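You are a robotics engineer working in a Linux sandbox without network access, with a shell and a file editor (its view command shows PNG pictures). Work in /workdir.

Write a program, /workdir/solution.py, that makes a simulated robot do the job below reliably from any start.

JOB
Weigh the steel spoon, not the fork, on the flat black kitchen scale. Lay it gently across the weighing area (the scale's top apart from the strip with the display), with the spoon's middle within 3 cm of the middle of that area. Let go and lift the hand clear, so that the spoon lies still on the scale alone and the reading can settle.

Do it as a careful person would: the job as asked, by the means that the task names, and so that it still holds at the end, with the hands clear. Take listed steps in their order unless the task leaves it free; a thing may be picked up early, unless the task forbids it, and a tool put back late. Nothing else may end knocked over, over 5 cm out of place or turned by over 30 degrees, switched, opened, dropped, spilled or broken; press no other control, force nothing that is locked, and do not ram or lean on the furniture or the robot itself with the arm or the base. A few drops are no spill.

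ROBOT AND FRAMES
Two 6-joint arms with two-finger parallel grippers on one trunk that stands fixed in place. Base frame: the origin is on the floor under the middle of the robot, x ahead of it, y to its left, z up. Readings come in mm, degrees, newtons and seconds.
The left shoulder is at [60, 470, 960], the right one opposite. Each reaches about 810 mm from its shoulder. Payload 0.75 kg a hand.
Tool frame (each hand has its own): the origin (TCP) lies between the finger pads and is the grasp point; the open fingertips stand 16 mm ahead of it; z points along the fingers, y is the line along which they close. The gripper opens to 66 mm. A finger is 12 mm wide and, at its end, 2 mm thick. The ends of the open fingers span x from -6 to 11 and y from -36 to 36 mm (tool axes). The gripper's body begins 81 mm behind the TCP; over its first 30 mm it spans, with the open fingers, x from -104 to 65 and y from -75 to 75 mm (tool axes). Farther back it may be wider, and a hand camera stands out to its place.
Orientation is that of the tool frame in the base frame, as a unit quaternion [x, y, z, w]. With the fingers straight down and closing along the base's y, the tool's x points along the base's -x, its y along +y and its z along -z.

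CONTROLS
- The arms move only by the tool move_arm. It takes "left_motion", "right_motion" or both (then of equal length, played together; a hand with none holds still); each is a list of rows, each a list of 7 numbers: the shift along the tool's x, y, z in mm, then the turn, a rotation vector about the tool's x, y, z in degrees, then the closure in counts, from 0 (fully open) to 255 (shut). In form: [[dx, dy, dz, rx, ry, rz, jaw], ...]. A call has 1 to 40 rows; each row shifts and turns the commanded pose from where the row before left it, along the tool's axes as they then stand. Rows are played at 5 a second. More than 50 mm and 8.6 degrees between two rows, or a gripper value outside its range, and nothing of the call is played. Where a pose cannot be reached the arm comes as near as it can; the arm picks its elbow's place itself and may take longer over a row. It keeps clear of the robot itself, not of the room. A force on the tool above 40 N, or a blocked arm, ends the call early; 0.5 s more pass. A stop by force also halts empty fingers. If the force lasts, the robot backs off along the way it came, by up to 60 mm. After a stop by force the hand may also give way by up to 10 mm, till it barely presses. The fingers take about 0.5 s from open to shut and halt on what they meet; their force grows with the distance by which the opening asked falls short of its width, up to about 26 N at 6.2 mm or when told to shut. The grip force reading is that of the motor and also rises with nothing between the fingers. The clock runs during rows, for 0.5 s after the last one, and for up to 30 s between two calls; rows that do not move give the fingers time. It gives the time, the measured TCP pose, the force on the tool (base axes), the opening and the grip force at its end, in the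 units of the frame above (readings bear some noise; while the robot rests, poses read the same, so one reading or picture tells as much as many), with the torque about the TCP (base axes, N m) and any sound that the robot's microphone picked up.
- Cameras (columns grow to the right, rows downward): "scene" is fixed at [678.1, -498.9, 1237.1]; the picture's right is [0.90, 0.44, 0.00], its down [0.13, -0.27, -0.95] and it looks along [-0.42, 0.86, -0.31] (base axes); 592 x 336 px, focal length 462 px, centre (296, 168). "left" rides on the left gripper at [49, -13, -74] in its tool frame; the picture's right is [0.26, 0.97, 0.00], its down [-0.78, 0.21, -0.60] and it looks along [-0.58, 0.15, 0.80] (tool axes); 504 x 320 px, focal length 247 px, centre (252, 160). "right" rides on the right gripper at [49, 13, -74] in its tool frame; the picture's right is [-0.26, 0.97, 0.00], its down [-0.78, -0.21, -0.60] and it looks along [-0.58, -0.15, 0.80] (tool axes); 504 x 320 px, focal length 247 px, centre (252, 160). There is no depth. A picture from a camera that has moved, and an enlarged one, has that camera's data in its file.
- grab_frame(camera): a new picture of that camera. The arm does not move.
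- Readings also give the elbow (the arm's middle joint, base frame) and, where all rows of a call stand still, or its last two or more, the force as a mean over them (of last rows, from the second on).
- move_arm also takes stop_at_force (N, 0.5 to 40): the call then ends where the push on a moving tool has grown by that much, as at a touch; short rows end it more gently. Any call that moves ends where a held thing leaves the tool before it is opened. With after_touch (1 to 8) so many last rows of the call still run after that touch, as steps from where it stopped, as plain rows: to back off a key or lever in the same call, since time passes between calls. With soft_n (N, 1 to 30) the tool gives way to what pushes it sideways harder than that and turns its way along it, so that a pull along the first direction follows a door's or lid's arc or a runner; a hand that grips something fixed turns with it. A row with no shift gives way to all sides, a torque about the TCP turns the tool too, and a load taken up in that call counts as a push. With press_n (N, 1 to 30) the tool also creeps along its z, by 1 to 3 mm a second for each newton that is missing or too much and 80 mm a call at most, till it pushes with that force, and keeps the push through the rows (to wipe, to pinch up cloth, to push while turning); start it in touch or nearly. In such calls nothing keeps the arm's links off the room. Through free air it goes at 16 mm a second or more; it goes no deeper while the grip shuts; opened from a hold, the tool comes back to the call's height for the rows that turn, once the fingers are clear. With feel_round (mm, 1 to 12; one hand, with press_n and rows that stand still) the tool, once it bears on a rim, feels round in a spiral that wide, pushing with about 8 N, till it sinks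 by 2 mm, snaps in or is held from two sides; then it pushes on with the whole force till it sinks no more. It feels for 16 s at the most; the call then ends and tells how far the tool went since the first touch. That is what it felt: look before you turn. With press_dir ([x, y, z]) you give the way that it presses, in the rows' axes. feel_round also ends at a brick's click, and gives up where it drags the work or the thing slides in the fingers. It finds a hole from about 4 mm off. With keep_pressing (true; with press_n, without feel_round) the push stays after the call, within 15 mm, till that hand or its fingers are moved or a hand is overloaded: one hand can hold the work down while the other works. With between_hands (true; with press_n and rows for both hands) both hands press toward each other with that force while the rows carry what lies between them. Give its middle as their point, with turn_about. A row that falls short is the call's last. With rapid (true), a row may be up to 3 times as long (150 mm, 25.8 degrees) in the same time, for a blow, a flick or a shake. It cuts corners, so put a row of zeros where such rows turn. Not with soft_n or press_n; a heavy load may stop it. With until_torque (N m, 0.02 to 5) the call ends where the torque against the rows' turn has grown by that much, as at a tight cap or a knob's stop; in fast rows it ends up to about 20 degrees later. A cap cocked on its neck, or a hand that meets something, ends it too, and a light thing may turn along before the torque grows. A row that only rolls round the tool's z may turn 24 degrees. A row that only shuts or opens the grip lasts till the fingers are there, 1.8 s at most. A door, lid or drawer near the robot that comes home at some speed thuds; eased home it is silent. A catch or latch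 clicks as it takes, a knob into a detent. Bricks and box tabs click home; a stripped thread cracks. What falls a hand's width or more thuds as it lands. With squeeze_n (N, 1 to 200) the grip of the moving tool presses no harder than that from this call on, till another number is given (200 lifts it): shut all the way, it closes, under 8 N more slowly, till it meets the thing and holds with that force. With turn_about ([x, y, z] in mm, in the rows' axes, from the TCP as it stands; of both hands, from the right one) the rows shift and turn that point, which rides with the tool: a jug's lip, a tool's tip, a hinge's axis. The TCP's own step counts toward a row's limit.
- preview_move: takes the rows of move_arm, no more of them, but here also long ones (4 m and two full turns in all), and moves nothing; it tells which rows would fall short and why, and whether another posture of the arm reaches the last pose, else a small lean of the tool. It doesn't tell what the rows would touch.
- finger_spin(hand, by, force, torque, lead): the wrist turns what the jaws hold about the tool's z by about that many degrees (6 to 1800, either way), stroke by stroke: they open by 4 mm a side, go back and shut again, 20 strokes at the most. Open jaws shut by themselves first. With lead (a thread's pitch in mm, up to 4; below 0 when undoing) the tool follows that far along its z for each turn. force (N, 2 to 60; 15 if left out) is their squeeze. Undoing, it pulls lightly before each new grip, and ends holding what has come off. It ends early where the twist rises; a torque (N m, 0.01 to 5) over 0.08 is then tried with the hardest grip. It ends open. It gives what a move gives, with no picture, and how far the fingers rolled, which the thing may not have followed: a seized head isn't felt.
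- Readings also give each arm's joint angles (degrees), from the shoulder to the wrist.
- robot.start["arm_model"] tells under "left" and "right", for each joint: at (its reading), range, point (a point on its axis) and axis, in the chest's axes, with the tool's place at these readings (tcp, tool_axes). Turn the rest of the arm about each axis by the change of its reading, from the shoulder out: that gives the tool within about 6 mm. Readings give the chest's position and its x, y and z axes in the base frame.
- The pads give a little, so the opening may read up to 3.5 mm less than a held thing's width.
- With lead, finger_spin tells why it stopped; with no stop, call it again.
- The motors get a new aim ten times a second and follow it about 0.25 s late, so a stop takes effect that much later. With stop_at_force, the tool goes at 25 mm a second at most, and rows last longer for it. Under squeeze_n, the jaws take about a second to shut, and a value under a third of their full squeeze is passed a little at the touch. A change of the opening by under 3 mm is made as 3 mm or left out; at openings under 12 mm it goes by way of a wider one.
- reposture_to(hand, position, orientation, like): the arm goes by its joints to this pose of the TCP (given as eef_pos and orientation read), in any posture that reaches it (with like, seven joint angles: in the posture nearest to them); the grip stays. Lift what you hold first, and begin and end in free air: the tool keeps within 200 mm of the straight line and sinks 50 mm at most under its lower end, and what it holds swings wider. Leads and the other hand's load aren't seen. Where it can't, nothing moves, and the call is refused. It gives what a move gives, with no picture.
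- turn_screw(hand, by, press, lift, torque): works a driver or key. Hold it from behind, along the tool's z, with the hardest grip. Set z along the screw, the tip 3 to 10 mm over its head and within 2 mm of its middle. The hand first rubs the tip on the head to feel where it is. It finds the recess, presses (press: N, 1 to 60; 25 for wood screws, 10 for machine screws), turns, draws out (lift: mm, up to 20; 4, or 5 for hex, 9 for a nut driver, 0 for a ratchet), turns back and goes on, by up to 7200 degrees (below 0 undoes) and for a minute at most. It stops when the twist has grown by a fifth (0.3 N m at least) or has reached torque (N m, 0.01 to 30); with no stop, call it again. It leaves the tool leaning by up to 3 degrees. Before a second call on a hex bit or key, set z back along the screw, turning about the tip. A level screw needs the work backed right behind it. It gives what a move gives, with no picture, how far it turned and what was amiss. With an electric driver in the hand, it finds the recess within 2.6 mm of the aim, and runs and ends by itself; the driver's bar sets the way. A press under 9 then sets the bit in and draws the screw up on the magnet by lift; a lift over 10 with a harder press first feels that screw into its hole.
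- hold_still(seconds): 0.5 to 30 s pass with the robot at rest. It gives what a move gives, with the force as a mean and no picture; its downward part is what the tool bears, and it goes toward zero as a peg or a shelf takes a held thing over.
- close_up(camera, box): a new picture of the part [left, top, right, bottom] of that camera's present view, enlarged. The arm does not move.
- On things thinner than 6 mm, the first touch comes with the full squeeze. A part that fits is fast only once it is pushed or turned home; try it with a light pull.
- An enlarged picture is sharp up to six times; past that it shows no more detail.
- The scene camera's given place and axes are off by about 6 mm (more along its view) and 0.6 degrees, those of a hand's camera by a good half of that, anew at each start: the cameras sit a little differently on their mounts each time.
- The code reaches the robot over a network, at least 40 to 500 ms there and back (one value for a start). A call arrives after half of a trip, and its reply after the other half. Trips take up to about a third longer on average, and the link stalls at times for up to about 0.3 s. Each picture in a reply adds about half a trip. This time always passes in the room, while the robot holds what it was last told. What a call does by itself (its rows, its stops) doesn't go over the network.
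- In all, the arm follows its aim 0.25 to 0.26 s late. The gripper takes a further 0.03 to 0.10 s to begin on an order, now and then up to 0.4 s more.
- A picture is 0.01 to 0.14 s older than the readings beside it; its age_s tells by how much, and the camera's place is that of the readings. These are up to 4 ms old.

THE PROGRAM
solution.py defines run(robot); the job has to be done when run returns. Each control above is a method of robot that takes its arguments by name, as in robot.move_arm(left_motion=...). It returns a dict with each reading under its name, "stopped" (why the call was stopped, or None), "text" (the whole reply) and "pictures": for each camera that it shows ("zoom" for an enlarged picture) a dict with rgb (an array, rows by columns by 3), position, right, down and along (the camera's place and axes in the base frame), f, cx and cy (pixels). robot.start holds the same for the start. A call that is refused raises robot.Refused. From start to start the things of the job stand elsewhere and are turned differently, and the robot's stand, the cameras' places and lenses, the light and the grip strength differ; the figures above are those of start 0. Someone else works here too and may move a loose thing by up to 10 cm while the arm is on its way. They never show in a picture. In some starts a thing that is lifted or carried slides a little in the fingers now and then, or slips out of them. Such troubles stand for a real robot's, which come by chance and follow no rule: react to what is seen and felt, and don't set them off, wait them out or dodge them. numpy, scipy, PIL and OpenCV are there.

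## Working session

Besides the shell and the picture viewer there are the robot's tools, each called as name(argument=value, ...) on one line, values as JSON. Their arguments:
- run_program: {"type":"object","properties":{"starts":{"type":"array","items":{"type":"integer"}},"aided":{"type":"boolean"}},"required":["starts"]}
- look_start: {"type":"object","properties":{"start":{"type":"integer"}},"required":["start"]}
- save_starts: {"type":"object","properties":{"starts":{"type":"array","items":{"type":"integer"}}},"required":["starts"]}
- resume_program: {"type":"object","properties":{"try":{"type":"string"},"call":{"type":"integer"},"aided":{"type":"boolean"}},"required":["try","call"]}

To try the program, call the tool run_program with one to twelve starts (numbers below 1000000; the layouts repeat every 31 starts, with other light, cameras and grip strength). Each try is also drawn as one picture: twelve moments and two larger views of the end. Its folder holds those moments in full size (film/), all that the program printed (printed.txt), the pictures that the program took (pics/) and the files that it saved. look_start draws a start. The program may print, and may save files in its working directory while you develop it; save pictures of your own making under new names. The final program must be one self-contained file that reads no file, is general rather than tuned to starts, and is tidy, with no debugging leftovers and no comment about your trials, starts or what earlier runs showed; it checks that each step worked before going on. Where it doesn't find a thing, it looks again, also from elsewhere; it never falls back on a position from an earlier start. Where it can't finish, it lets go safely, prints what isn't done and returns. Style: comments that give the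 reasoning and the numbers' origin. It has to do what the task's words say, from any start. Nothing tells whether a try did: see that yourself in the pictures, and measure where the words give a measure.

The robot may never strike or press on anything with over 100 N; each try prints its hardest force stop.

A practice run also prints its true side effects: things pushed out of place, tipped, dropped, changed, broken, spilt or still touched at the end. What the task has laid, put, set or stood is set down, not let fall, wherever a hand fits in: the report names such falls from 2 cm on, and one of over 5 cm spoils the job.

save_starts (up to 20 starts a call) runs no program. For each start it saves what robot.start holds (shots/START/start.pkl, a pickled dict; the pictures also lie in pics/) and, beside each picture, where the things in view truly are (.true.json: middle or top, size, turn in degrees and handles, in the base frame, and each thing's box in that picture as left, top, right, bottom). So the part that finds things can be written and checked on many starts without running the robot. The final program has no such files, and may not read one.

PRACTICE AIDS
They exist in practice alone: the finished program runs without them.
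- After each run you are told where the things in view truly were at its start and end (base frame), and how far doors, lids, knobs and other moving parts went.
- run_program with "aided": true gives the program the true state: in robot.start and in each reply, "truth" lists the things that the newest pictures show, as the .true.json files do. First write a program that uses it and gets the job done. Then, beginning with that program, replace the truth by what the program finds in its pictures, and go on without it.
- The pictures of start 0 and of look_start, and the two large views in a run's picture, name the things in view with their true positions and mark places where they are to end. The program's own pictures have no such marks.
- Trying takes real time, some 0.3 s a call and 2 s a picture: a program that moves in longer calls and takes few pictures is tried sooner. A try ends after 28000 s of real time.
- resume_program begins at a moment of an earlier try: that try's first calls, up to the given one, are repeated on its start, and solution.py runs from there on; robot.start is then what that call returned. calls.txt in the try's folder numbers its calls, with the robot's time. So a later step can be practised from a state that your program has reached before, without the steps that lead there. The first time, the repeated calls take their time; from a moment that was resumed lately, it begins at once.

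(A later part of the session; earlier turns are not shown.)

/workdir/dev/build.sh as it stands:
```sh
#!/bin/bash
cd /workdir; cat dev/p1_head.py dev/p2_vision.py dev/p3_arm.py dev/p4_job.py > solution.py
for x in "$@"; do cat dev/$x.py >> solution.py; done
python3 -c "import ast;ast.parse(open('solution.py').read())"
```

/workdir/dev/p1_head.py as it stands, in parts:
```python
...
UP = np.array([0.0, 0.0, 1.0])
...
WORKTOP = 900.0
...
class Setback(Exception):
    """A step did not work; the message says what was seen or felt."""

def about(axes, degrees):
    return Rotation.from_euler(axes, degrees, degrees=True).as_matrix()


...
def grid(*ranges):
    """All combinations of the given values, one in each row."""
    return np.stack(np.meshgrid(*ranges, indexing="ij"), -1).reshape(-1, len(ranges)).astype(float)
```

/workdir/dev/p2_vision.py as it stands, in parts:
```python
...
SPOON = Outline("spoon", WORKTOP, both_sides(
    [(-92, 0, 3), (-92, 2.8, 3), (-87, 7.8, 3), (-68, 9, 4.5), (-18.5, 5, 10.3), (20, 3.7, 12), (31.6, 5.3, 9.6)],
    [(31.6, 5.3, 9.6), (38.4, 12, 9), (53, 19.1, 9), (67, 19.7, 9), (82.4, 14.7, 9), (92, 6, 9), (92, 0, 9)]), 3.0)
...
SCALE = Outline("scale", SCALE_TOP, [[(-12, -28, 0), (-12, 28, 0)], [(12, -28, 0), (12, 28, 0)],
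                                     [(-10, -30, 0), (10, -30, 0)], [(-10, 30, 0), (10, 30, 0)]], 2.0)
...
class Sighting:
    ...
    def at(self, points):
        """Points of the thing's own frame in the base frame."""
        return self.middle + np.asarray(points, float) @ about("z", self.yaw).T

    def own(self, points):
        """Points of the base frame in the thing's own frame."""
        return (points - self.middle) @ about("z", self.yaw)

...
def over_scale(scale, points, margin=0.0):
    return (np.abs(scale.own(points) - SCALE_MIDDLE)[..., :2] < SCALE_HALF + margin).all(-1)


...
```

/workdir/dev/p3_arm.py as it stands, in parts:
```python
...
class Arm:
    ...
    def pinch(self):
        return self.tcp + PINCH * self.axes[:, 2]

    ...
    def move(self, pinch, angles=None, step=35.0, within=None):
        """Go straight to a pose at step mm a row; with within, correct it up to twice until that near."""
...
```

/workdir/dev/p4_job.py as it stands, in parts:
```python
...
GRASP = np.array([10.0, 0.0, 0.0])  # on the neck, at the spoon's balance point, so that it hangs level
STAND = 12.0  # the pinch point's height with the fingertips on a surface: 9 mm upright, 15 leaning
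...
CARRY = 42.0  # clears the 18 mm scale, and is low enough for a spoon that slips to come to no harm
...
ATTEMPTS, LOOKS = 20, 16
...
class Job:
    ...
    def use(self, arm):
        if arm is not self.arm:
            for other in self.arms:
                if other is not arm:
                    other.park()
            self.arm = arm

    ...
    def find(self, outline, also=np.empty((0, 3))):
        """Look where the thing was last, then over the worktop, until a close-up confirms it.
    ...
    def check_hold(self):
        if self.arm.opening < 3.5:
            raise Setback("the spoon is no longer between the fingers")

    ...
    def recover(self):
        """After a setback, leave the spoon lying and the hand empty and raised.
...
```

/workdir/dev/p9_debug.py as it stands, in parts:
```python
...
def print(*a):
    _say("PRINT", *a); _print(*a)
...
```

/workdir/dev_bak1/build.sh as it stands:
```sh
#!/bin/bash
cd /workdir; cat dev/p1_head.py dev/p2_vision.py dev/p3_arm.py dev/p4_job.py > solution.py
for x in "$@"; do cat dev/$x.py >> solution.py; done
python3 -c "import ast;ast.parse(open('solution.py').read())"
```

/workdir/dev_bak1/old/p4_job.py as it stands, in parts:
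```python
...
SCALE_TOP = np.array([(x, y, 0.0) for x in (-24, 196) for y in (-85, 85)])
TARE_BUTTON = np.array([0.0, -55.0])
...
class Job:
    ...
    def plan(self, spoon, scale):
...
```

```bash
cd /workdir; cat dev/p4_job.py; cat dev/p8_drop.py; cat dev/p9_debug.py
```

```text
# ------------------------------------------------------------------------------------- the job

GRASP = np.array([10.0, 0.0, 0.0])  # on the neck, at the spoon's balance point, so that it hangs level
STAND = 12.0  # the pinch point's height with the fingertips on a surface: 9 mm upright, 15 leaning
HOVER = 26.0  # the fingertips' height while lining up: twice the cutlery's height
CARRY = 42.0  # clears the 18 mm scale, and is low enough for a spoon that slips to come to no harm
GOOD_ENOUGH = 20.0  # of the 30 mm allowed; the rest covers the measurement's error
ATTEMPTS, LOOKS = 20, 16
CELLS = grid(range(300, 701, 40), range(-400, 521, 40), [WORKTOP])
# Leaning the fingers away from the shoulder gains reach. But at 40 degrees of pitch the gripper's
# body is only 20 mm higher than the scale, and a roll lifts one fingertip off the worktop.
LEANS = grid(range(0, 41, 5), range(-12, 13, 4))
LEAN_COST = (LEANS[:, 0] / 30) ** 2 + (LEANS[:, 1] / 10) ** 2 + 2.0 * (LEANS[:, 0] > 35)
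RELAY_COST = 2.5  # handling the spoon twice counts nearly as much as an arm at full stretch


@dataclass
class Plan:
    """How the spoon is taken and laid down. The lean stays the same, so that it arrives level."""
    arm: Arm
    flip: float  # the hand's heading less the spoon's yaw: 0 or 180
    laying: np.ndarray  # for each lean, its cost where the spoon is laid down
    yaw: float  # the spoon's yaw when laid down
    middle: np.ndarray = None  # where it is laid on the worktop for the other hand, if not on the scale
    lean: np.ndarray = None

    def choose_lean(self, spoon):
        costs = grasp_costs(self.arm, spoon.middle, spoon.yaw, self.flip) + self.laying + LEAN_COST
        if np.isinf(costs.min()):
            raise Setback(f"the spoon lies too far for the {self.arm.side} hand")
        self.lean = LEANS[costs.argmin()]

    def pose(self, middle, yaw, height):
        return np.r_[(middle + about("z", yaw) @ GRASP)[:2], height], (wrap(yaw + self.flip), *self.lean)


def grasp_costs(arm, middle, yaw, flip):
    """For each lean, the strain of holding a spoon that lies so, at carrying height."""
    pinch = np.r_[(middle + about("z", yaw) @ GRASP)[:2], WORKTOP + STAND + CARRY]
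    return arm.strain(pinch, wrap(yaw + flip), *LEANS.T)


def direct_plan(arms, middle, yaw, scale):
    """The cost and plan of the easiest way for one hand to bring a spoon that lies so onto the scale."""
    goal = scale.at(WEIGHING_MIDDLE)
    best = np.inf, None
    for arm in arms:
        for flip in (0.0, 180.0):
            taking = grasp_costs(arm, middle, yaw, flip) + LEAN_COST
            # Parallel to the strip, the spoon keeps farthest from the display and the button.
            for turn in (-90, 90, -70, 70, -110, 110, -50, 50, -130, 130) if np.isfinite(taking.min()) else ():
                laying = grasp_costs(arm, goal, scale.yaw + turn, flip)
                cost = np.min(taking + laying) + abs(abs(turn) - 90) / 10
                if cost < best[0]:
                    best = cost, Plan(arm, flip, laying, wrap(scale.yaw + turn))
    return best


def relay_plan(arms, spoon, scale, fork):
    """The cost and plan of laying the spoon on a free spot from which a hand can bring it to the scale."""
    tines = fork.at(fork.extent)
    corners = scale.at(SCALE_MIDDLE + grid([-1, 1], [-1, 1], [0]) * np.r_[SCALE_HALF, 0])
    # There is surely worktop between the things that lie on it. The spoon rests on its keel, which
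    # is kept 12 mm inside that stretch, so that the fingertips have something to stand on too.
    taken = np.r_[spoon.at(spoon.extent), corners, tines][:, :2]
    low, high = taken.min(0) + 12, taken.max(0) - 12
    taking = [(arm, flip, grasp_costs(arm, spoon.middle, spoon.yaw, flip) + LEAN_COST)
              for arm in arms for flip in (0.0, 180.0)]
    best = np.inf, None
    for x, y, turn in grid(np.arange(low[0], high[0], 10), np.arange(low[1], high[1], 10), range(-140, 141, 20)):
        middle, yaw = np.array([x, y, spoon.middle[2]]), wrap(spoon.yaw + turn)
        shape = middle + np.r_[[(-80, 0, 0), (70, 0, 0)], spoon.extent] @ about("z", yaw).T
        # 20 mm from the scale and 30 from the fork cover the cameras' error and leave room for a finger.
        if ((shape[:2, :2] < low - 1).any() or (shape[:2, :2] > high).any() or over_scale(scale, shape, 20).any()
                or np.linalg.norm((shape[:, None] - tines)[..., :2], axis=2).min() < 30):
            continue
        for arm, flip, costs in taking:
            if costs.min() / 2 < best[0]:
                laying = grasp_costs(arm, middle, yaw, flip)
                cost = (np.min(costs + laying) + abs(turn) / 100) / 2
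                if cost < best[0]:
                    cost += direct_plan(arms, middle, yaw, scale)[0]
                if cost < best[0]:
                    best = cost, Plan(arm, flip, laying, yaw, middle)
    return best


class Job:
    def __init__(self, robot):
        self.robot, self.reading = robot, robot.start
        self.arms = [Arm(self, "left"), Arm(self, "right")]
        self.arm = None  # the arm at work; the other one is parked
        self.view = None  # its last look, as long as it has not moved since
        self.known = {}  # for each outline, where the thing was last seen or laid
        self.source = None  # the pose in which the held spoon was picked up
        self.laid = False  # whether the spoon last left the hand by being set down
        self.unseen_scale = None  # where the scale stood when the carrying hand could not make it out

    def use(self, arm):
        if arm is not self.arm:
            for other in self.arms:
                if other is not arm:
                    other.park()
            self.arm = arm

    # Finding things

    def note(self, sighting):
        self.known[sighting.outline], self.arm.tilt = sighting, sighting.tilt
        return sighting

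    def look_at(self, targets, weights, tried):
        """Look from the pose that shows most of the weighted targets, avoiding those already tried."""
        options = []
        for arm in self.arms:
            poses = arm.lookouts
            score = np.log(arm.outlook(poses, targets, 66.0) @ weights + 1e-9)
            # Of views that are about as good, take a near one, and with the same arm.
            score -= np.linalg.norm(poses[:, :3] - arm.pinch, axis=1) / 8000 + np.abs(poses[:, 3] - arm.angles[0]) / 4000
            score -= 0.15 * (self.arm not in (None, arm))
            # Glare that hides an edge from one place is gone from another.
            for pinch in tried:
                score -= 0.3 * (np.linalg.norm(poses[:, :3] - pinch, axis=1) < 70)
            options.append((score.max(), arm, poses[score.argmax()]))
        _, arm, pose = max(options, key=lambda option: option[0])
        self.use(arm)
        arm.rise()
        arm.jaw = OPEN
        arm.move(pose[:3], pose[3:])
        tried.append(pose[:3])
        self.view = arm.view()

    def confirm(self, sighting):
        """Check and refine a sighting of the present look in an enlarged picture; None if it is wrong."""
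        pixels = self.view.project(sighting.apparent(sighting.extent))
        size = np.array(self.view.clear.shape[::-1])
        half = size / 2 * np.clip(1.35 * (np.ptp(pixels, axis=0) / size).max(), 0.25, 1.0)
        centre = np.clip((pixels.min(0) + pixels.max(0)) / 2, half, size - half)
        zoom = self.arm.view([int(v) for v in (*(centre - half), *(centre + half))])
        zoom.tilt = sighting.tilt
        found = zoom.search(sighting.outline, sighting, 25.0, 8.0)
        # Enlarged, a real thing shows nearly all of its outline, and a chance likeness only some 80 percent.
        if not found or found[0].seen.min() < 0.6 or found[0].support.mean() < 0.86:
            return None
        best = found[0]
        if best.outline is not SCALE:
            return best if zoom.beats_rival(best) else None
        # The display looks the same both ways round; the white T on the button tells them apart.
        here, opposite = (zoom.shades(best, grid(range(-6, 7), range(-6, 7), [0]) + side * TARE_BUTTON)
                          for side in (1, -1))
        if min(len(here), len(opposite)) > 100 and np.ptp(opposite) > 2 * np.ptp(here):
            best.yaw = wrap(best.yaw + 180)
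        return best

    def find(self, outline, also=np.empty((0, 3))):
        """Look where the thing was last, then over the worktop, until a close-up confirms it.

        The first look also takes in the points also.
        """
        last = self.known.get(outline)
        hints = [np.r_[last.at(last.extent), also]] if last else []
        # The chance that the thing is in a cell: highest where it was, or else between the arms.
        centre, spread = (last.middle, 150.0) if last else (np.array([450.0, 0.0, WORKTOP]), 350.0)
        chances = np.exp(-0.5 * (np.linalg.norm(CELLS - centre, axis=1) / spread) ** 2) + 0.02
        tried, hinted = [], False
        for look in range(LOOKS):
            if look or self.view is None:
                hinted = bool(hints)
                if hinted:
                    self.look_at(hints.pop(0)[None], np.ones(1), tried)
                else:
                    self.look_at(CELLS[:, None], chances, tried)
            chances *= 1 - 0.9 * self.arm.outlook(np.r_[self.arm.pinch, self.arm.angles][None], CELLS[:, None], 66.0)[0]
            for sighting in self.view.search(outline)[:3]:
                if sighting.seen.min() >= 0.7 and sighting.detail >= 0.45:
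                    confirmed = self.confirm(sighting)
                    if confirmed:
                        return self.note(confirmed)
                elif not hints or not hinted:
                    hints.append(sighting.at(sighting.extent))  # half hidden or far off: worth a look of its own
        raise Setback(f"the {outline.name} was not found")

    def survey(self):
        """Find scale and spoon. A spoon that was laid on the scale is to show in the same picture."""
        spoon, scale = self.known.get(SPOON), self.known.get(SCALE)
        if spoon and over_scale(scale, spoon.middle):
            return self.find(SCALE, spoon.at(spoon.extent)), self.find(SPOON)
        return self.find(SCALE), self.find(SPOON)

    # Handling the spoon

    def identify(self, spoon, plan, height):
        """Bring the open hand near and make sure by the bowl that the spoon is there, not the fork.

        The camera sees nothing behind the fingers, so if the bowl is to lie there, the hand stays back.
        """
        arm = plan.arm
        arm.jaw = OPEN
        plan.choose_lean(spoon)
        for rise in (20, 55):  # a second look from higher up has the glare elsewhere
            pinch, angles = plan.pose(spoon.middle, spoon.yaw, height + rise)
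            pinches = pinch - np.outer(range(0, 141, 10), about("z", angles[0])[:, 0])
            pinch = arm.vantage(pinches, angles, spoon.at(SPOON.points[SPOON.parts[2] | SPOON.parts[3]]))
            if pinch is None:
                continue
            arm.move(pinch, angles, step=25.0)
            view = arm.view()
            for found in view.search(SPOON, spoon, 35.0, 12.0, LENIENT)[:1]:
                if found.seen[2:].max() >= 0.4 and found.support[2:].mean() >= 0.7 and view.beats_rival(found):
                    return self.note(found)
        raise Setback("the spoon is no longer where it was seen")

    def line_up(self, spoon, plan, height):
        """Bring the fingers, ajar, to a height over the spoon's neck. Gives the pose that they aim at.

        From close by, the camera shares the fingers' error of place, so that it drops out.
        """
        arm = plan.arm
        arm.jaw = AJAR
        plan.choose_lean(spoon)
        pinch, angles = plan.pose(spoon.middle, spoon.yaw, height)
        for _ in range(4):
            arm.move(pinch, angles, step=12.0, within=3.0)
            # The handle alone will do now, as the search is too narrow to take in a neighbour.
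            found = arm.view().search(SPOON, spoon, 10.0, 4.0, LENIENT)
            if not found:
                raise Setback("the spoon is no longer under the hand")
            spoon = self.known[SPOON] = found[0]
            pinch, angles = plan.pose(spoon.middle, spoon.yaw, height)
            miss = np.abs((pinch - arm.pinch) @ about("z", spoon.yaw))
            if (miss < [5, 4, 10]).all() and abs(wrap(angles[0] - arm.angles[0])) < 3:
                return pinch, angles
        raise Setback("the hand could not be lined up with the spoon")

    def pick_up(self, spoon, scale, plan):
        """Pinch the spoon's neck and lift it. Gives the pinch point's height over what the spoon lay on."""
        arm = plan.arm
        self.use(arm)
        # Near the scale's rim, the fingertips may come to stand on the scale or beside it.
        levels = [level + STAND for level, possible in (
            (SCALE_TOP, over_scale(scale, spoon.at(GRASP), 35)),
            (WORKTOP, not over_scale(scale, spoon.at(GRASP), -35))) if possible]
        spoon = self.identify(spoon, plan, levels[0] + HOVER)
        pinch, angles = self.line_up(spoon, plan, levels[0] + HOVER)
        arm.move(np.r_[pinch[:2], levels[0] + 9], angles, step=5.0)
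        if not arm.touch_down(levels, 2.5):
            raise Setback("the fingertips found nothing to stand on beside the spoon")
        touch = arm.pinch
        level = min(levels, key=lambda height: abs(height - touch[2])) - STAND
        arm.grip(SHUT, rows=5)
        if not 3.5 < arm.opening < 17:  # the neck is 8 to 11 mm wide
            raise Setback(f"the fingers closed to {arm.opening:.1f} mm, so they do not hold the spoon's neck")
        self.source, self.laid = (touch, angles), False
        stand = touch[2] - level
        arm.move(np.r_[touch[:2], WORKTOP + stand + CARRY], angles, step=8.0, within=4.0)
        self.check_hold()
        return stand

    def check_hold(self):
        if self.arm.opening < 3.5:
            raise Setback("the spoon is no longer between the fingers")

    def carry(self, pinch, angles):
        """Travel level in legs of 70 mm, each of which corrects the height and checks the hold."""
        arm = self.arm
        start, start_angles = arm.pinch, arm.angles
        legs = int(max(np.linalg.norm(pinch - start) / 70, abs(angles[0] - start_angles[0]) / 25)) + 1
        for share in np.arange(1, legs + 1) / legs:
            waypoint = np.r_[(start + share * (pinch - start))[:2], pinch[2]]
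            arm.move(waypoint, start_angles + share * (angles - start_angles), step=15.0)
            self.check_hold()

    def sight_scale(self, scale, angles, height):
        """Carry the spoon to where the display shows past the fingers, and place the scale anew.

        That takes out the arm's error in the posture that counts, and tells if the scale has been moved.
        """
        arm = self.arm
        offsets = np.r_[[[0, 0, 0]], grid(range(-40, 21, 10), range(-80, 81, 10), [0])]
        for shift in (0, 55, -55):
            pinches = scale.at(WEIGHING_MIDDLE + offsets + [0, shift, 0])
            pinches[:, 2] = height
            pinch = arm.vantage(pinches, angles, scale.at(SCALE.points[::4] + [0, shift, 0]))
            if pinch is not None:
                self.carry(pinch, angles)
                found = arm.view().search(SCALE, scale, 110.0, 32.0)
                if found:
                    return found[0]
        # If the scale has stood at this place through two attempts, it is only glare that hides it.
        before, self.unseen_scale = self.unseen_scale, scale
        if before and np.linalg.norm((before.middle - scale.middle)[:2]) < 20:
            return scale
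        raise Setback("the scale's display is not where it was")

    def set_down(self, pinch, angles):
        """Carry the spoon over a place, lower it until it is borne, and let go."""
        arm = self.arm
        self.carry(np.r_[pinch[:2], max(arm.pinch[2], pinch[2] + 15)], angles)
        arm.move(pinch + 9 * UP, angles, step=5.0, within=3.0)
        if not arm.touch_down([pinch[2]], 1.5):  # 1.5 mm in a row's 0.2 s is a gentle touch
            raise Setback("nothing bears the spoon where it should lie")
        self.check_hold()
        self.let_go()
        self.laid = True

    def let_go(self):
        """Open slowly, from the present width on so that nothing is flicked, and rise."""
        arm = self.arm
        if arm.jaw == SHUT:
            if self.source:
                spoon = self.known[SPOON]
                spoon.yaw = wrap(spoon.yaw + arm.angles[0] - self.source[1][0])
                spoon.middle = np.r_[(arm.pinch - about("z", spoon.yaw) @ GRASP)[:2], spoon.middle[2]]
            self.source = None
            arm.jaw = min(int(SHUT * (1 - (arm.opening - 3) / 66)), SHUT)
            arm.grip(min(AJAR, max(arm.jaw - 70, OPEN)), rows=4)
        arm.rise()

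    def move_spoon(self, scale, spoon):
        """Bring the spoon onto the scale or, if no hand can do that alone, nearer to it."""
        cost, plan = direct_plan(self.arms, spoon.middle, spoon.yaw, scale)
        if cost > RELAY_COST + 0.5:
            onward, relay = relay_plan(self.arms, spoon, scale, self.find(FORK))
            if RELAY_COST + onward < cost:
                plan = relay
        if plan is None:
            raise Setback("no hand can bring the spoon to the scale")
        stand = self.pick_up(spoon, scale, plan)
        if plan.middle is not None:
            self.set_down(*plan.pose(plan.middle, plan.yaw, WORKTOP + stand))
            return
        _, angles = plan.pose(scale.middle, plan.yaw, 0.0)
        seen = self.known[SCALE] = self.sight_scale(scale, angles, WORKTOP + stand + CARRY)
        self.set_down(*plan.pose(seen.at(WEIGHING_MIDDLE), plan.yaw + seen.yaw - scale.yaw, SCALE_TOP + stand))

    def recover(self):
        """After a setback, leave the spoon lying and the hand empty and raised.

        A held spoon goes back to where it came from; failing that, down where it is.
        """
        arm = self.arm
        for tries in range(3 if arm else 0):
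            try:
                if self.source and arm.opening > 3.5:
                    if tries == 0:
                        arm.move(np.r_[arm.pinch[:2], max(arm.pinch[2], WORKTOP + STAND + CARRY)], step=8.0)
                        self.set_down(*self.source)
                    else:
                        arm.touch_down([WORKTOP + STAND, SCALE_TOP + STAND], 2.0)
                self.let_go()
                return
            except (Setback, self.robot.Refused) as trouble:
                print(f"While letting go: {trouble}.")


def run(robot):
    job = Job(robot)
    state = "the spoon is not on the scale"
    for attempts_left in range(ATTEMPTS, -1, -1):
        try:
            scale, spoon = job.survey()
            if over_scale(scale, spoon.middle):
                # Both as they appear to the camera, so that the error of its pose drops out.
                offset = np.linalg.norm((spoon.apparent([0, 0, 0]) - scale.apparent(WEIGHING_MIDDLE))[:2])
                state = f"the spoon lies on the scale, {offset:.0f} mm from the middle of the weighing area"
                if not job.laid:  # a spoon that slipped onto the scale is taken up and laid down properly
                    state += ", but it was not set down there"
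                elif offset < GOOD_ENOUGH:
                    job.arm.park()
                    robot.hold_still(seconds=2.0)  # for the reading to settle
                    print(f"Done: {state}.")
                    return
            if attempts_left:
                state = "the spoon has not been seen lying on the scale"
                job.move_spoon(scale, spoon)
        except (Setback, robot.Refused) as trouble:
            print(f"Setback: {trouble}.")
            job.recover()
    print(f"Not done: {state}.")

_CASES = [(0,-65,0),(40,-85,0),(60,-125,0),(-24,-30,0),(0,10,0),(104,-40,0),(20,-90,30),(104,0,0),(5,-110,-15),(-48,-20,0),(10,-20,-25),(50,-60,15)]
_sight = Job.sight_scale
def _drop(job, scale, angles, height):
    if hasattr(job, "dropped"): return _sight(job, scale, angles, height)
    job.dropped = True
    key = tuple(np.round(job.robot.start["left_eef_pos"]).astype(int))
    k = _KEYS[min(_KEYS, key=lambda q: np.abs(np.array(q) - key).sum())]
    x, y, turn = _CASES[k % len(_CASES)]; print("CASE", x, y, turn)
    p = scale.at([x, y - 10, 0]); p[2] = height
    job.carry(p, np.array(angles) + [turn, 0, 0])
    job.arm.grip(OPEN); job.arm.jaw = SHUT
    job.arm.grip(SHUT) if False else None
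    job.arm.move(job.arm.pinch + 30 * UP) if False else None
    spoon = job.known[SPOON]; spoon.yaw = wrap(spoon.yaw + job.arm.angles[0] - job.source[1][0]); spoon.middle = np.r_[job.arm.pinch[:2], spoon.middle[2]]
    job.source = None; job.arm.jaw = OPEN
    raise Setback("test release")
Job.sight_scale = _drop
_KEYS = {(309, 283, 1149): 0, (377, 311, 1070): 1, (306, 178, 1091): 2, (354, 283, 1104): 3, (302, 411, 1107): 4, (273, 226, 1157): 5, (345, 290, 1070): 6, (359, 336, 1096): 7, (383, 382, 1120): 8, (333, 253, 1071): 9, (273, 227, 1168): 10, (328, 318, 1105): 11}


import pickle, time, traceback
np.set_printoptions(precision=1, suppress=True, linewidth=220)
_LOG, _TXT = [], []
_run = run
_PICS = True
def _say(*a):
    _TXT.append(" ".join(str(x) for x in a))
class _Spy:
    def __init__(s, robot):
        s._r = robot; s.start = robot.start; s.Refused = robot.Refused; s.last = robot.start; s.n = 0
    def __getattr__(s, name):
        f = getattr(s._r, name)
        def call(**k):
            r = f(**k); s.n += 1
            if "left_eef_pos" in r: s.last = {a: b for a, b in r.items() if a != "pictures"}
            if name == "move_arm":
                h = "left" if "left_motion" in k else "right"
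                extra = [f"{a}: {r[a]}" for a in r if "reach" in a or "sound" in a or "heard" in a]
                _say(f"  #{s.n} t={r['t']} {h[0]} rows={len(k[h+'_motion'])} p={r[h+'_eef_pos']} F={r[h+'_ft_force']} o={r[h+'_opening']} g={r[h+'_grip_force']}", r["stopped"] or "", *extra)
            for c, p in r.get("pictures", {}).items():
                _say(f"  #{s.n} picture {c}")
                _LOG.append(dict(tag=f"{s.n}{c[0]}", h=k.get("camera", c), pic=p, r=s.last, truth=r.get("truth")))
            return r
        return call
def _short(v):
    if isinstance(v, Sighting): return f"<{v.middle} yaw {v.yaw:.1f} tilt {v.tilt} sl {v.slope:.1f} sup {(v.support*100).astype(int)} seen {(v.seen*100).astype(int)} d {v.detail:.2f}>"
    if isinstance(v, Plan): return f"<{v.arm.side} flip {v.flip} lean {v.lean} spot {v.middle} yaw {v.yaw:.0f}>"
    if isinstance(v, list): return "[" + ", ".join(_short(x) for x in v) + "]"
    if isinstance(v, tuple): return "(" + ", ".join(_short(x) for x in v) + ")"
    if isinstance(v, float): return f"{v:.1f}"
    return str(v)
def _wrap(cls, name, before=None, after=None):
    f = getattr(cls, name)
    def g(self, *a, **k):
        if before: before(self, *a, **k)
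        r = f(self, *a, **k)
        if after: after(self, r, *a, **k)
        return r
    setattr(cls, name, g)
def _scene(job):
    if not _PICS: return
    c = job.robot.start["pictures"]["scene"]; d = job.arm.pinch - c["position"]; z = d @ c["along"]
    u = np.array([c["cx"] + c["f"] * (d @ c["right"]) / z, c["cy"] + c["f"] * (d @ c["down"]) / z])
    size = np.array(c["rgb"].shape[1::-1]); half = size / 2 * max(330 * c["f"] / z / size[0], 1 / 6); u = np.clip(u, half, size - half)
    job.robot.close_up(camera="scene", box=[int(v) for v in (*(u - half), *(u + half))])
_wrap(View, "search", after=lambda s, r, o, *a, **k: _say("search", o.name, f"f={s.focal:.0f}", _short(r)))
_wrap(Arm, "move", after=lambda s, r, p, *a, **k: _say("    move err", s.pinch - p, "at", s.pinch, s.angles, f"lead {s.lead:.2f}"))
_wrap(Arm, "touch_down", after=lambda s, r, levels, step: _say("NOTE touch", r, s.pinch, s.angles, np.array(levels)))
_wrap(Plan, "choose_lean", after=lambda s, r, spoon: _say("NOTE plan", _short(s)))
_wrap(Job, "pick_up", after=lambda s, r, *a: (_say("NOTE lifted", s.arm.pinch, s.arm.opening, _short(r)), _scene(s)))
_wrap(Job, "let_go", before=lambda s: _say("NOTE let go", s.arm.pinch, s.arm.opening))
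_print = print
def print(*a):
    _say("PRINT", *a); _print(*a)
def run(robot):
    try:
        _run(_Spy(robot))
    except Exception:
        _say(traceback.format_exc()); _print(traceback.format_exc()[-600:])
    finally:
        pickle.dump(_LOG, open("log.pkl", "wb")); open("trace.txt", "w").write("\n".join(_TXT) + "\n")
```

```bash
cd /workdir; cp -r dev dev_bak2; python3 - <<'EOF'
import re
p='dev/p4_job.py'; s=open(p).read()
def rep(a,b):
    global s
    assert s.count(a)==1,(s.count(a),a)
    s=s.replace(a,b)

rep('''GRASP = np.array([10.0, 0.0, 0.0])  # on the neck, at the spoon's balance point, so that it hangs level
''','''GRASP = np.array([10.0, 0.0, 0.0])  # on the neck, at the spoon's balance point, so that it hangs level
GRASPS = GRASP + grid([0, 12, -15, -30, -45], [0], [0])  # all that is arched enough to pinch, best first
''')
rep('ATTEMPTS, LOOKS = 20, 16','ATTEMPTS, LOOKS = 20, 36')
rep('''    lean: np.ndarray = None

''','''    grasp: np.ndarray = None  # the pinched point, in the spoon's frame
    lean: np.ndarray = None

    def choose_grasp(self, spoon, scale):
        """Keep the fingertips' path 25 mm from the tare button's middle, and if possible 8 mm from the rim."""
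        paths = spoon.at(GRASPS[:, None] + grid([0], [-17, 0, 17], [0]))
        on_button = np.linalg.norm((scale.own(paths) - TARE_BUTTON)[..., :2], axis=2).min(1) < 25
        on_rim = over_scale(scale, paths, 8).any(1) & ~over_scale(scale, paths, -8).all(1)
        self.grasp = GRASPS[np.argmin(2 * on_button + on_rim)]

''')
rep('''        return np.r_[(middle + about("z", yaw) @ GRASP)[:2], height], (wrap''','''        return np.r_[(middle + about("z", yaw) @ self.grasp)[:2], height], (wrap''')
rep('''        raise Setback(f"the {outline.name} was not found")
''','''        raise Missing(f"the {outline.name} was not found in {LOOKS} looks")
''')
rep('''        """Find scale and spoon. A spoon that was laid on the scale is to show in the same picture."""
        spoon, scale = self.known.get(SPOON), self.known.get(SCALE)
        if spoon and over_scale(scale, spoon.middle):
            return self.find(SCALE, spoon.at(spoon.extent)), self.find(SPOON)
        return self.find(SCALE), self.find(SPOON)
''','''        """Find scale and spoon. If the spoon lies on the scale, one picture is to show both."""
        spoon, scale = self.known.get(SPOON), self.known.get(SCALE)
        if spoon is None:
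            return self.find(SCALE), self.find(SPOON)
        spoon = self.find(SPOON, scale.at(scale.extent)) if over_scale(scale, spoon.middle) else self.find(SPOON)
        # A spoon that fell on the strip hides the display or the button until it is picked up again.
        outline = spoon.at(SPOON.points)
        if (over_scale(scale, outline, 5) & (scale.own(outline)[:, 0] < 20)).any():
            return scale, spoon
        return self.find(SCALE), spoon
''')
rep('''        self.use(arm)
        # Near the scale's rim, the fingertips may come to stand on the scale or beside it.
        levels = [level + STAND for level, possible in (
            (SCALE_TOP, over_scale(scale, spoon.at(GRASP), 35)),
            (WORKTOP, not over_scale(scale, spoon.at(GRASP), -35))) if possible]
''','''        self.use(arm)
        plan.choose_grasp(spoon, scale)
        # Near the scale's rim, the fingertips may come to stand on the scale or beside it.
        levels = [level + STAND for level, possible in (
            (SCALE_TOP, over_scale(scale, spoon.at(plan.grasp), 35)),
            (WORKTOP, not over_scale(scale, spoon.at(plan.grasp), -35))) if possible]
''')
rep('''        stand = touch[2] - level
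        arm.move(np.r_[touch[:2], WORKTOP + stand + CARRY], angles, step=8.0, within=4.0)
        self.check_hold()
        return stand
''','''        if level == WORKTOP:
            self.draw_clear(scale, angles)
        stand = touch[2] - level
        arm.move(np.r_[arm.pinch[:2], WORKTOP + stand + CARRY], angles, step=8.0, within=4.0)
        self.check_hold()
        return stand

    def draw_clear(self, scale, angles):
        """The scale's top overhangs its foot. Lest the spoon lift it, first slide it 15 mm clear of the rim.

        A spoon that 45 mm would not bring clear is not under the top but leans on it.
        """
        shifts = grid(range(-45, 46, 5), range(-45, 46, 5), [0])
        clear = ~over_scale(scale, self.known[SPOON].at(SPOON.points) + shifts[:, None], 15).any(1)
        lengths = np.where(clear, np.linalg.norm(shifts, axis=1), np.inf)
        if 0 < lengths.min() <= 45:
            self.arm.move(self.arm.pinch + shifts[lengths.argmin()] + 3 * UP, angles, step=5.0)
''')
rep('''            job.recover()
    print(f"Not done: {state}.")''','''            job.recover()
        except Missing as trouble:
            state += f", and {trouble}"
            break
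    print(f"Not done: {state}.")''')
open(p,'w').write(s)

p='dev/p1_head.py'; s=open(p).read()
rep('''

def about(axes''','''

class Missing(Exception):
    """A thing was looked for from all sides in vain, so that trying again is no use."""


def about(axes''')
open(p,'w').write(s)
EOF
dev/build.sh p8_drop p9_debug; grep -n "NOTE plan" dev/p9_debug.py; sed -i 's/lean {v.lean} spot/lean {v.lean} grasp {v.grasp} spot/' dev/p9_debug.py; dev/build.sh p8_drop p9_debug; python3 -c "import solution"
```

```text
51:_wrap(Plan, "choose_lean", after=lambda s, r, spoon: _say("NOTE plan", _short(s)))
```

```bash
cd /workdir; python3 - <<'EOF'
p='dev/p4_job.py'; s=open(p).read()
def rep(a,b):
    global s
    assert s.count(a)==1,(s.count(a),a)
    s=s.replace(a,b)
rep('''    def find(self, outline, also=np.empty((0, 3))):
        """Look where the thing was last, then over the worktop, until a close-up confirms it.

        The first look also takes in the points also.
        """
        last = self.known.get(outline)
        hints = [np.r_[last.at(last.extent), also]] if last else []
''','''    def find(self, outline, others=()):
        """Look where the thing was last, then over the worktop, until a close-up confirms it.

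        The first look is also to take in the sightings others.
        """
        last = self.known.get(outline)
        hints = [np.concatenate([thing.at(thing.extent) for thing in (last, *others)])] if last else []
''')
rep('''        spoon = self.find(SPOON, scale.at(scale.extent)) if over_scale(scale, spoon.middle) else self.find(SPOON)
        # A spoon that fell on the strip hides the display or the button until it is picked up again.
        outline = spoon.at(SPOON.points)
        if (over_scale(scale, outline, 5) & (scale.own(outline)[:, 0] < 20)).any():
            return scale, spoon
''','''        spoon = self.find(SPOON, [scale] if over_scale(scale, spoon.middle) else [])
        # A spoon on the strip hides the display or the button, and has to be picked up again anyway.
        shape = spoon.at(SPOON.points)
        if (over_scale(scale, shape, 5) & (scale.own(shape)[:, 0] < 20)).any():
            self.laid = False
            return scale, spoon
''')
rep('''self.laid = False  # whether the spoon last left the hand by being set down''','''self.laid = False  # whether the spoon lies as the hand set it down''')
open(p,'w').write(s)
p='dev/p8_drop.py'; s=open(p).read()
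rep('(-24,-30,0)','(0,-45,10)')
rep('(-48,-20,0)','(100,-100,80)')
open(p,'w').write(s)
EOF
dev/build.sh p8_drop p9_debug; python3 -c "import solution"
```

```text
(no output)
```

run_program(starts=[0,3,5,8,9,10,12,15,17,24,26,27], aided=true)

```text
start 0: the program ran to its end; ended at 192 s after 136 calls; force stops 0; side effects: none; picture: runs/014_start0/film.png
truly, at the start (base frame, mm): dessert spoon middle [465.0, 38.0, 906.0], turned -90.0 degrees; kitchen scale pan top [488.0, 264.0, 918.0], turned -90.0 degrees; kitchen scale tare button middle [384.0, 209.0, 919.0], slid to -0.0 (shut 0.0, open 2.0); kitchen scale middle [470.0, 264.0, 909.0], turned -90.0 degrees; fork middle [560.0, 44.0, 906.0], turned -90.0 degrees
truly, at the end (base frame, mm): dessert spoon middle [487.0, 258.0, 924.0], turned -96.0 degrees; kitchen scale pan top [488.0, 264.0, 918.0], turned -91.0 degrees; kitchen scale tare button middle [383.0, 211.0, 919.0], slid to -0.0 (shut 0.0, open 2.0); kitchen scale middle [470.0, 265.0, 909.0], turned -91.0 degrees; cleaning cloth middle [471.0, 765.0, 906.0], its own corners [[443.0, 892.0, 904.0], [408.0, 656.0, 904.0], [411.0, 655.0, 906.0], [445.0, 889.0, 906.0]], 56% lying open
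truly, parts that move: kitchen scale tare button slides from 0 (shut) to 2 (open) mm: -0 at the start, -0 to -0 on the way, -0 at the end; caddy lid turns from 0 (shut) to 75 (open) degrees: -0 at the start, -0 to -0 on the way, -0 at the end
Setback: the spoon is no longer where it was seen.
CASE 0 -65 0
Setback: test release.
Setback: the left arm was stopped: stopped in row 7 (left hand): the held thing left the tool; the commanded pose is now the measured one.
Done: the spoon lies on the scale, 7 mm from the middle of the weighing area.

start 3: the program ran to its end; ended at 287 s after 145 calls; force stops 0; side effects: none; picture: runs/014_start3/film.png
truly, at the start (base frame, mm): dessert spoon middle [389.0, 3.0, 906.0], turned -90.0 degrees; kitchen scale pan top [488.0, 289.0, 918.0], turned -90.0 degrees; kitchen scale tare button middle [384.0, 234.0, 919.0], slid to -0.0 (shut 0.0, open 2.0); kitchen scale middle [470.0, 289.0, 909.0], turned -90.0 degrees; fork middle [560.0, 69.0, 906.0], turned -90.0 degrees
truly, at the end (base frame, mm): dessert spoon middle [491.0, 277.0, 924.0], turned -93.0 degrees; kitchen scale pan top [488.0, 289.0, 918.0], turned -90.0 degrees; kitchen scale tare button middle [384.0, 234.0, 919.0], slid to -0.0 (shut 0.0, open 2.0); kitchen scale middle [470.0, 289.0, 909.0], turned -90.0 degrees; cleaning cloth middle [471.0, 765.0, 906.0], its own corners [[443.0, 892.0, 904.0], [408.0, 656.0, 904.0], [411.0, 655.0, 906.0], [445.0, 889.0, 906.0]], 56% lying open
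truly, parts that move: kitchen scale tare button slides from 0 (shut) to 2 (open) mm: -0 at the start, -0 to -0 on the way, -0 at the end; caddy lid turns from 0 (shut) to 75 (open) degrees: -0 at the start, -0 to -0 on the way, -0 at the end; end cupboard door turns from 0 (shut) to 105 (open) degrees: 0 at the start, 0 to 0 on the way, 0 at the end
Setback: the left arm was stopped: stopped in row 8 (left hand): the held thing left the tool; the commanded pose is now the measured one.
Setback: the spoon is no longer where it was seen.
CASE 40 -85 0
Setback: test release.
Done: the spoon lies on the scale, 13 mm from the middle of the weighing area.

start 5: the program ran to its end; ended at 137 s after 86 calls; force stops 0; side effects: none; picture: runs/014_start5/film.png
truly, at the start (base frame, mm): dessert spoon middle [422.0, -16.0, 906.0], turned -90.0 degrees; kitchen scale pan top [448.0, 230.0, 918.0], turned -90.0 degrees; kitchen scale tare button middle [344.0, 175.0, 919.0], slid to -0.0 (shut 0.0, open 2.0); kitchen scale middle [430.0, 230.0, 909.0], turned -90.0 degrees; fork middle [520.0, 10.0, 906.0], turned -90.0 degrees
truly, at the end (base frame, mm): dessert spoon middle [448.0, 227.0, 924.0], turned -92.0 degrees; kitchen scale pan top [448.0, 230.0, 918.0], turned -90.0 degrees; kitchen scale middle [430.0, 230.0, 909.0], turned -90.0 degrees; kitchen scale tare button middle [344.0, 175.0, 919.0], slid to -0.0 (shut 0.0, open 2.0)
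truly, parts that move: kitchen scale tare button slides from 0 (shut) to 2 (open) mm: -0 at the start, -0 to -0 on the way, -0 at the end; end cupboard door turns from 0 (shut) to 105 (open) degrees: 0 at the start, 0 to 0 on the way, 0 at the end
CASE 60 -125 0
Setback: test release.
Done: the spoon lies on the scale, 6 mm from the middle of the weighing area.

start 8: the program ran to its end; ended at 144 s after 92 calls; force stops 0; side effects: none; picture: runs/014_start8/film.png
truly, at the start (base frame, mm): dessert spoon middle [502.0, 66.0, 906.0], turned -90.0 degrees; kitchen scale pan top [488.0, 341.0, 918.0], turned -90.0 degrees; kitchen scale tare button middle [384.0, 286.0, 919.0], slid to -0.0 (shut 0.0, open 2.0); kitchen scale middle [470.0, 341.0, 909.0], turned -90.0 degrees; fork middle [560.0, 121.0, 906.0], turned -90.0 degrees
truly, at the end (base frame, mm): dessert spoon middle [484.0, 324.0, 924.0], turned -96.0 degrees; kitchen scale pan top [487.0, 336.0, 918.0], turned -93.0 degrees; kitchen scale tare button middle [381.0, 287.0, 919.0], slid to -0.0 (shut 0.0, open 2.0); kitchen scale middle [469.0, 337.0, 909.0], turned -93.0 degrees; cleaning cloth middle [471.0, 765.0, 906.0], its own corners [[443.0, 892.0, 904.0], [408.0, 656.0, 904.0], [411.0, 655.0, 906.0], [445.0, 888.0, 906.0]], 56% lying open; fork middle [560.0, 121.0, 906.0], turned -90.0 degrees
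truly, parts that move: kitchen scale tare button slides from 0 (shut) to 2 (open) mm: -0 at the start, -0 to -0 on the way, -0 at the end; caddy lid turns from 0 (shut) to 75 (open) degrees: -0 at the start, -0 to -0 on the way, -0 at the end
CASE 0 -45 10
Setback: test release.
Done: the spoon lies on the scale, 14 mm from the middle of the weighing area.

start 9: the program ran to its end; ended at 133 s after 88 calls; force stops 0; side effects: none; picture: runs/014_start9/film.png
truly, at the start (base frame, mm): dessert spoon middle [410.0, 76.0, 906.0], turned -90.0 degrees; kitchen scale pan top [488.0, 403.0, 918.0], turned -90.0 degrees; kitchen scale tare button middle [384.0, 348.0, 919.0], slid to -0.0 (shut 0.0, open 2.0); kitchen scale middle [470.0, 403.0, 909.0], turned -90.0 degrees; fork middle [560.0, 183.0, 906.0], turned -90.0 degrees; cleaning cloth middle [471.0, 765.0, 906.0], its own corners [[443.0, 892.0, 904.0], [408.0, 656.0, 904.0], [411.0, 655.0, 906.0], [445.0, 889.0, 906.0]], 56% lying open
truly, at the end (base frame, mm): dessert spoon middle [490.0, 408.0, 924.0], turned -90.0 degrees; kitchen scale pan top [488.0, 403.0, 918.0], turned -90.0 degrees; kitchen scale tare button middle [384.0, 348.0, 919.0], slid to -0.0 (shut 0.0, open 2.0); kitchen scale middle [470.0, 403.0, 909.0], turned -90.0 degrees; fork middle [560.0, 183.0, 906.0], turned -90.0 degrees; cleaning cloth middle [471.0, 765.0, 906.0], its own corners [[443.0, 892.0, 904.0], [408.0, 656.0, 904.0], [411.0, 655.0, 906.0], [445.0, 889.0, 906.0]], 56% lying open
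truly, parts that move: kitchen scale tare button slides from 0 (shut) to 2 (open) mm: -0 at the start, -0 to -0 on the way, -0 at the end; end cupboard door turns from 0 (shut) to 105 (open) degrees: 0 at the start, 0 to 0 on the way, 0 at the end; caddy lid turns from 0 (shut) to 75 (open) degrees: -0 at the start, -0 to -0 on the way, -0 at the end
CASE 0 10 0
Setback: the left arm was stopped: stopped in row 7 (left hand): the held thing left the tool; the commanded pose is now the measured one.
Done: the spoon lies on the scale, 4 mm from the middle of the weighing area.

start 10: the program ran to its end; ended at 187 s after 117 calls; force stops 0; side effects: none; picture: runs/014_start10/film.png
truly, at the start (base frame, mm): dessert spoon middle [356.0, 81.0, 906.0], turned -90.0 degrees; kitchen scale pan top [527.0, 230.0, 918.0], turned -90.0 degrees; kitchen scale tare button middle [423.0, 175.0, 919.0], slid to -0.0 (shut 0.0, open 2.0); kitchen scale middle [509.0, 230.0, 909.0], turned -90.0 degrees; fork middle [599.0, 10.0, 906.0], turned -90.0 degrees
truly, at the end (base frame, mm): dessert spoon middle [529.0, 224.0, 924.0], turned -94.0 degrees; kitchen scale pan top [527.0, 230.0, 918.0], turned -90.0 degrees; kitchen scale tare button middle [423.0, 175.0, 919.0], slid to -0.0 (shut 0.0, open 2.0); kitchen scale middle [509.0, 230.0, 909.0], turned -90.0 degrees
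truly, parts that move: kitchen scale tare button slides from 0 (shut) to 2 (open) mm: -0 at the start, -0 to -0 on the way, -0 at the end; caddy lid turns from 0 (shut) to 75 (open) degrees: -0 at the start, -0 to -0 on the way, -0 at the end; end cupboard door turns from 0 (shut) to 105 (open) degrees: 0 at the start, 0 to 0 on the way, 0 at the end
Setback: the spoon is no longer where it was seen.
CASE 104 -40 0
Setback: test release.
Done: the spoon lies on the scale, 9 mm from the middle of the weighing area.

start 12: the program ran to its end; ended at 278 s after 138 calls; force stops 0; side effects: none; picture: runs/014_start12/film.png
truly, at the start (base frame, mm): dessert spoon middle [421.0, 24.0, 906.0], turned -90.0 degrees; kitchen scale pan top [574.0, 330.0, 918.0], turned -90.0 degrees; kitchen scale tare button middle [470.0, 275.0, 919.0], slid to -0.0 (shut 0.0, open 2.0); kitchen scale middle [556.0, 330.0, 909.0], turned -90.0 degrees; fork middle [646.0, 110.0, 906.0], turned -90.0 degrees
truly, at the end (base frame, mm): dessert spoon middle [571.0, 337.0, 925.0], turned -89.0 degrees; kitchen scale pan top [574.0, 330.0, 918.0], turned -90.0 degrees; kitchen scale tare button middle [470.0, 275.0, 919.0], slid to -0.0 (shut 0.0, open 2.0); kitchen scale middle [556.0, 330.0, 909.0], turned -90.0 degrees
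truly, parts that move: kitchen scale tare button slides from 0 (shut) to 2 (open) mm: -0 at the start, -0 to -0 on the way, -0 at the end; caddy lid turns from 0 (shut) to 75 (open) degrees: -0 at the start, -0 to -0 on the way, -0 at the end; end cupboard door turns from 0 (shut) to 105 (open) degrees: 0 at the start, 0 to 0 on the way, 0 at the end
CASE 20 -90 30
Setback: test release.
Done: the spoon lies on the scale, 5 mm from the middle of the weighing area.

start 15: the program ran to its end; ended at 141 s after 95 calls; force stops 0; side effects: none; picture: runs/014_start15/film.png
truly, at the start (base frame, mm): dessert spoon middle [401.0, 75.0, 906.0], turned -90.0 degrees; kitchen scale pan top [538.0, 338.0, 918.0], turned -90.0 degrees; kitchen scale tare button middle [434.0, 283.0, 919.0], slid to -0.0 (shut 0.0, open 2.0); kitchen scale middle [520.0, 338.0, 909.0], turned -90.0 degrees; fork middle [610.0, 118.0, 906.0], turned -90.0 degrees
truly, at the end (base frame, mm): dessert spoon middle [543.0, 340.0, 924.0], turned -90.0 degrees; kitchen scale pan top [538.0, 338.0, 918.0], turned -90.0 degrees; kitchen scale tare button middle [434.0, 283.0, 919.0], slid to -0.0 (shut 0.0, open 2.0); kitchen scale middle [520.0, 338.0, 909.0], turned -90.0 degrees
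truly, parts that move: kitchen scale tare button slides from 0 (shut) to 2 (open) mm: -0 at the start, -0 to -0 on the way, -0 at the end; end cupboard door turns from 0 (shut) to 105 (open) degrees: 0 at the start, 0 to 0 on the way, 0 at the end; caddy lid turns from 0 (shut) to 75 (open) degrees: -0 at the start, -0 to -0 on the way, -0 at the end
CASE 104 0 0
Setback: test release.
Done: the spoon lies on the scale, 6 mm from the middle of the weighing area.

start 17: the program ran to its end; ended at 122 s after 89 calls; force stops 0; side effects: none; picture: runs/014_start17/film.png
truly, at the start (base frame, mm): dessert spoon middle [471.0, 46.0, 906.0], turned -90.0 degrees; kitchen scale pan top [488.0, 389.0, 918.0], turned -90.0 degrees; kitchen scale tare button middle [384.0, 334.0, 919.0], slid to -0.0 (shut 0.0, open 2.0); kitchen scale middle [470.0, 389.0, 909.0], turned -90.0 degrees; fork middle [560.0, 169.0, 906.0], turned -90.0 degrees
truly, at the end (base frame, mm): dessert spoon middle [490.0, 386.0, 924.0], turned -94.0 degrees; kitchen scale pan top [488.0, 389.0, 918.0], turned -90.0 degrees; kitchen scale tare button middle [384.0, 334.0, 919.0], slid to -0.0 (shut 0.0, open 2.0); kitchen scale middle [470.0, 389.0, 909.0], turned -90.0 degrees; fork middle [560.0, 169.0, 906.0], turned -90.0 degrees
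truly, parts that move: kitchen scale tare button slides from 0 (shut) to 2 (open) mm: -0 at the start, -0 to -0 on the way, -0 at the end; caddy lid turns from 0 (shut) to 75 (open) degrees: -0 at the start, -0 to -0 on the way, -0 at the end
Setback: the spoon is no longer where it was seen.
CASE 5 -110 -15
Setback: test release.
Done: the spoon lies on the scale, 5 mm from the middle of the weighing area.

start 24: the program ran to its end; ended at 236 s after 168 calls; force stops 0; side effects: none; picture: runs/014_start24/film.png
truly, at the start (base frame, mm): dessert spoon middle [402.0, 5.0, 906.0], turned -90.0 degrees; kitchen scale pan top [435.0, 230.0, 918.0], turned -90.0 degrees; kitchen scale tare button middle [331.0, 175.0, 919.0], slid to -0.0 (shut 0.0, open 2.0); kitchen scale middle [417.0, 230.0, 909.0], turned -90.0 degrees; fork middle [507.0, 10.0, 906.0], turned -90.0 degrees
truly, at the end (base frame, mm): dessert spoon middle [437.0, 228.0, 924.0], turned -93.0 degrees; kitchen scale pan top [434.0, 233.0, 918.0], turned -90.0 degrees; kitchen scale middle [416.0, 233.0, 909.0], turned -90.0 degrees; kitchen scale tare button middle [330.0, 179.0, 919.0], slid to -0.0 (shut 0.0, open 2.0)
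truly, parts that move: kitchen scale tare button slides from 0 (shut) to 2 (open) mm: -0 at the start, -0 to -0 on the way, -0 at the end; end cupboard door turns from 0 (shut) to 105 (open) degrees: 0 at the start, 0 to 0 on the way, 0 at the end; caddy lid turns from 0 (shut) to 75 (open) degrees: -0 at the start, -0 to -0 on the way, -0 at the end
CASE 100 -100 80
Setback: test release.
Setback: the fingers closed to 0.0 mm, so they do not hold the spoon's neck.
Setback: the left arm was stopped: stopped in row 5 (left hand): the held thing left the tool; the commanded pose is now the measured one.
Done: the spoon lies on the scale, 6 mm from the middle of the weighing area.

start 26: the program ran to its end; ended at 148 s after 97 calls; force stops 0; side effects: none; picture: runs/014_start26/film.png
truly, at the start (base frame, mm): dessert spoon middle [383.0, 1.0, 906.0], turned -90.0 degrees; kitchen scale pan top [451.0, 280.0, 918.0], turned -90.0 degrees; kitchen scale tare button middle [347.0, 225.0, 919.0], slid to -0.0 (shut 0.0, open 2.0); fork middle [523.0, 60.0, 906.0], turned -90.0 degrees; kitchen scale middle [433.0, 280.0, 909.0], turned -90.0 degrees
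truly, at the end (base frame, mm): dessert spoon middle [449.0, 284.0, 924.0], turned -90.0 degrees; kitchen scale pan top [451.0, 280.0, 918.0], turned -90.0 degrees; kitchen scale middle [433.0, 280.0, 909.0], turned -90.0 degrees; kitchen scale tare button middle [347.0, 225.0, 919.0], slid to -0.0 (shut 0.0, open 2.0)
truly, parts that move: kitchen scale tare button slides from 0 (shut) to 2 (open) mm: -0 at the start, -0 to -0 on the way, -0 at the end; end cupboard door turns from 0 (shut) to 105 (open) degrees: 0 at the start, 0 to 0 on the way, 0 at the end
CASE 10 -20 -25
Setback: test release.
Done: the spoon lies on the scale, 4 mm from the middle of the weighing area.

start 27: the program ran to its end; ended at 108 s after 77 calls; force stops 0; side effects: none; picture: runs/014_start27/film.png
truly, at the start (base frame, mm): dessert spoon middle [474.0, 28.0, 906.0], turned -90.0 degrees; kitchen scale pan top [488.0, 344.0, 918.0], turned -90.0 degrees; kitchen scale tare button middle [384.0, 289.0, 919.0], slid to -0.0 (shut 0.0, open 2.0); kitchen scale middle [470.0, 344.0, 909.0], turned -90.0 degrees; fork middle [560.0, 124.0, 906.0], turned -90.0 degrees
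truly, at the end (base frame, mm): dessert spoon middle [488.0, 349.0, 924.0], turned -93.0 degrees; kitchen scale pan top [488.0, 344.0, 918.0], turned -90.0 degrees; kitchen scale tare button middle [384.0, 289.0, 919.0], slid to -0.0 (shut 0.0, open 2.0); kitchen scale middle [470.0, 344.0, 909.0], turned -90.0 degrees; fork middle [560.0, 124.0, 906.0], turned -90.0 degrees
truly, parts that move: kitchen scale tare button slides from 0 (shut) to 2 (open) mm: -0 at the start, -0 to -0 on the way, -0 at the end; end cupboard door turns from 0 (shut) to 105 (open) degrees: 0 at the start, 0 to 0 on the way, 0 at the end; caddy lid turns from 0 (shut) to 75 (open) degrees: -0 at the start, -0 to -0 on the way, -0 at the end
CASE 50 -60 15
Setback: test release.
Done: the spoon lies on the scale, 3 mm from the middle of the weighing area.
```

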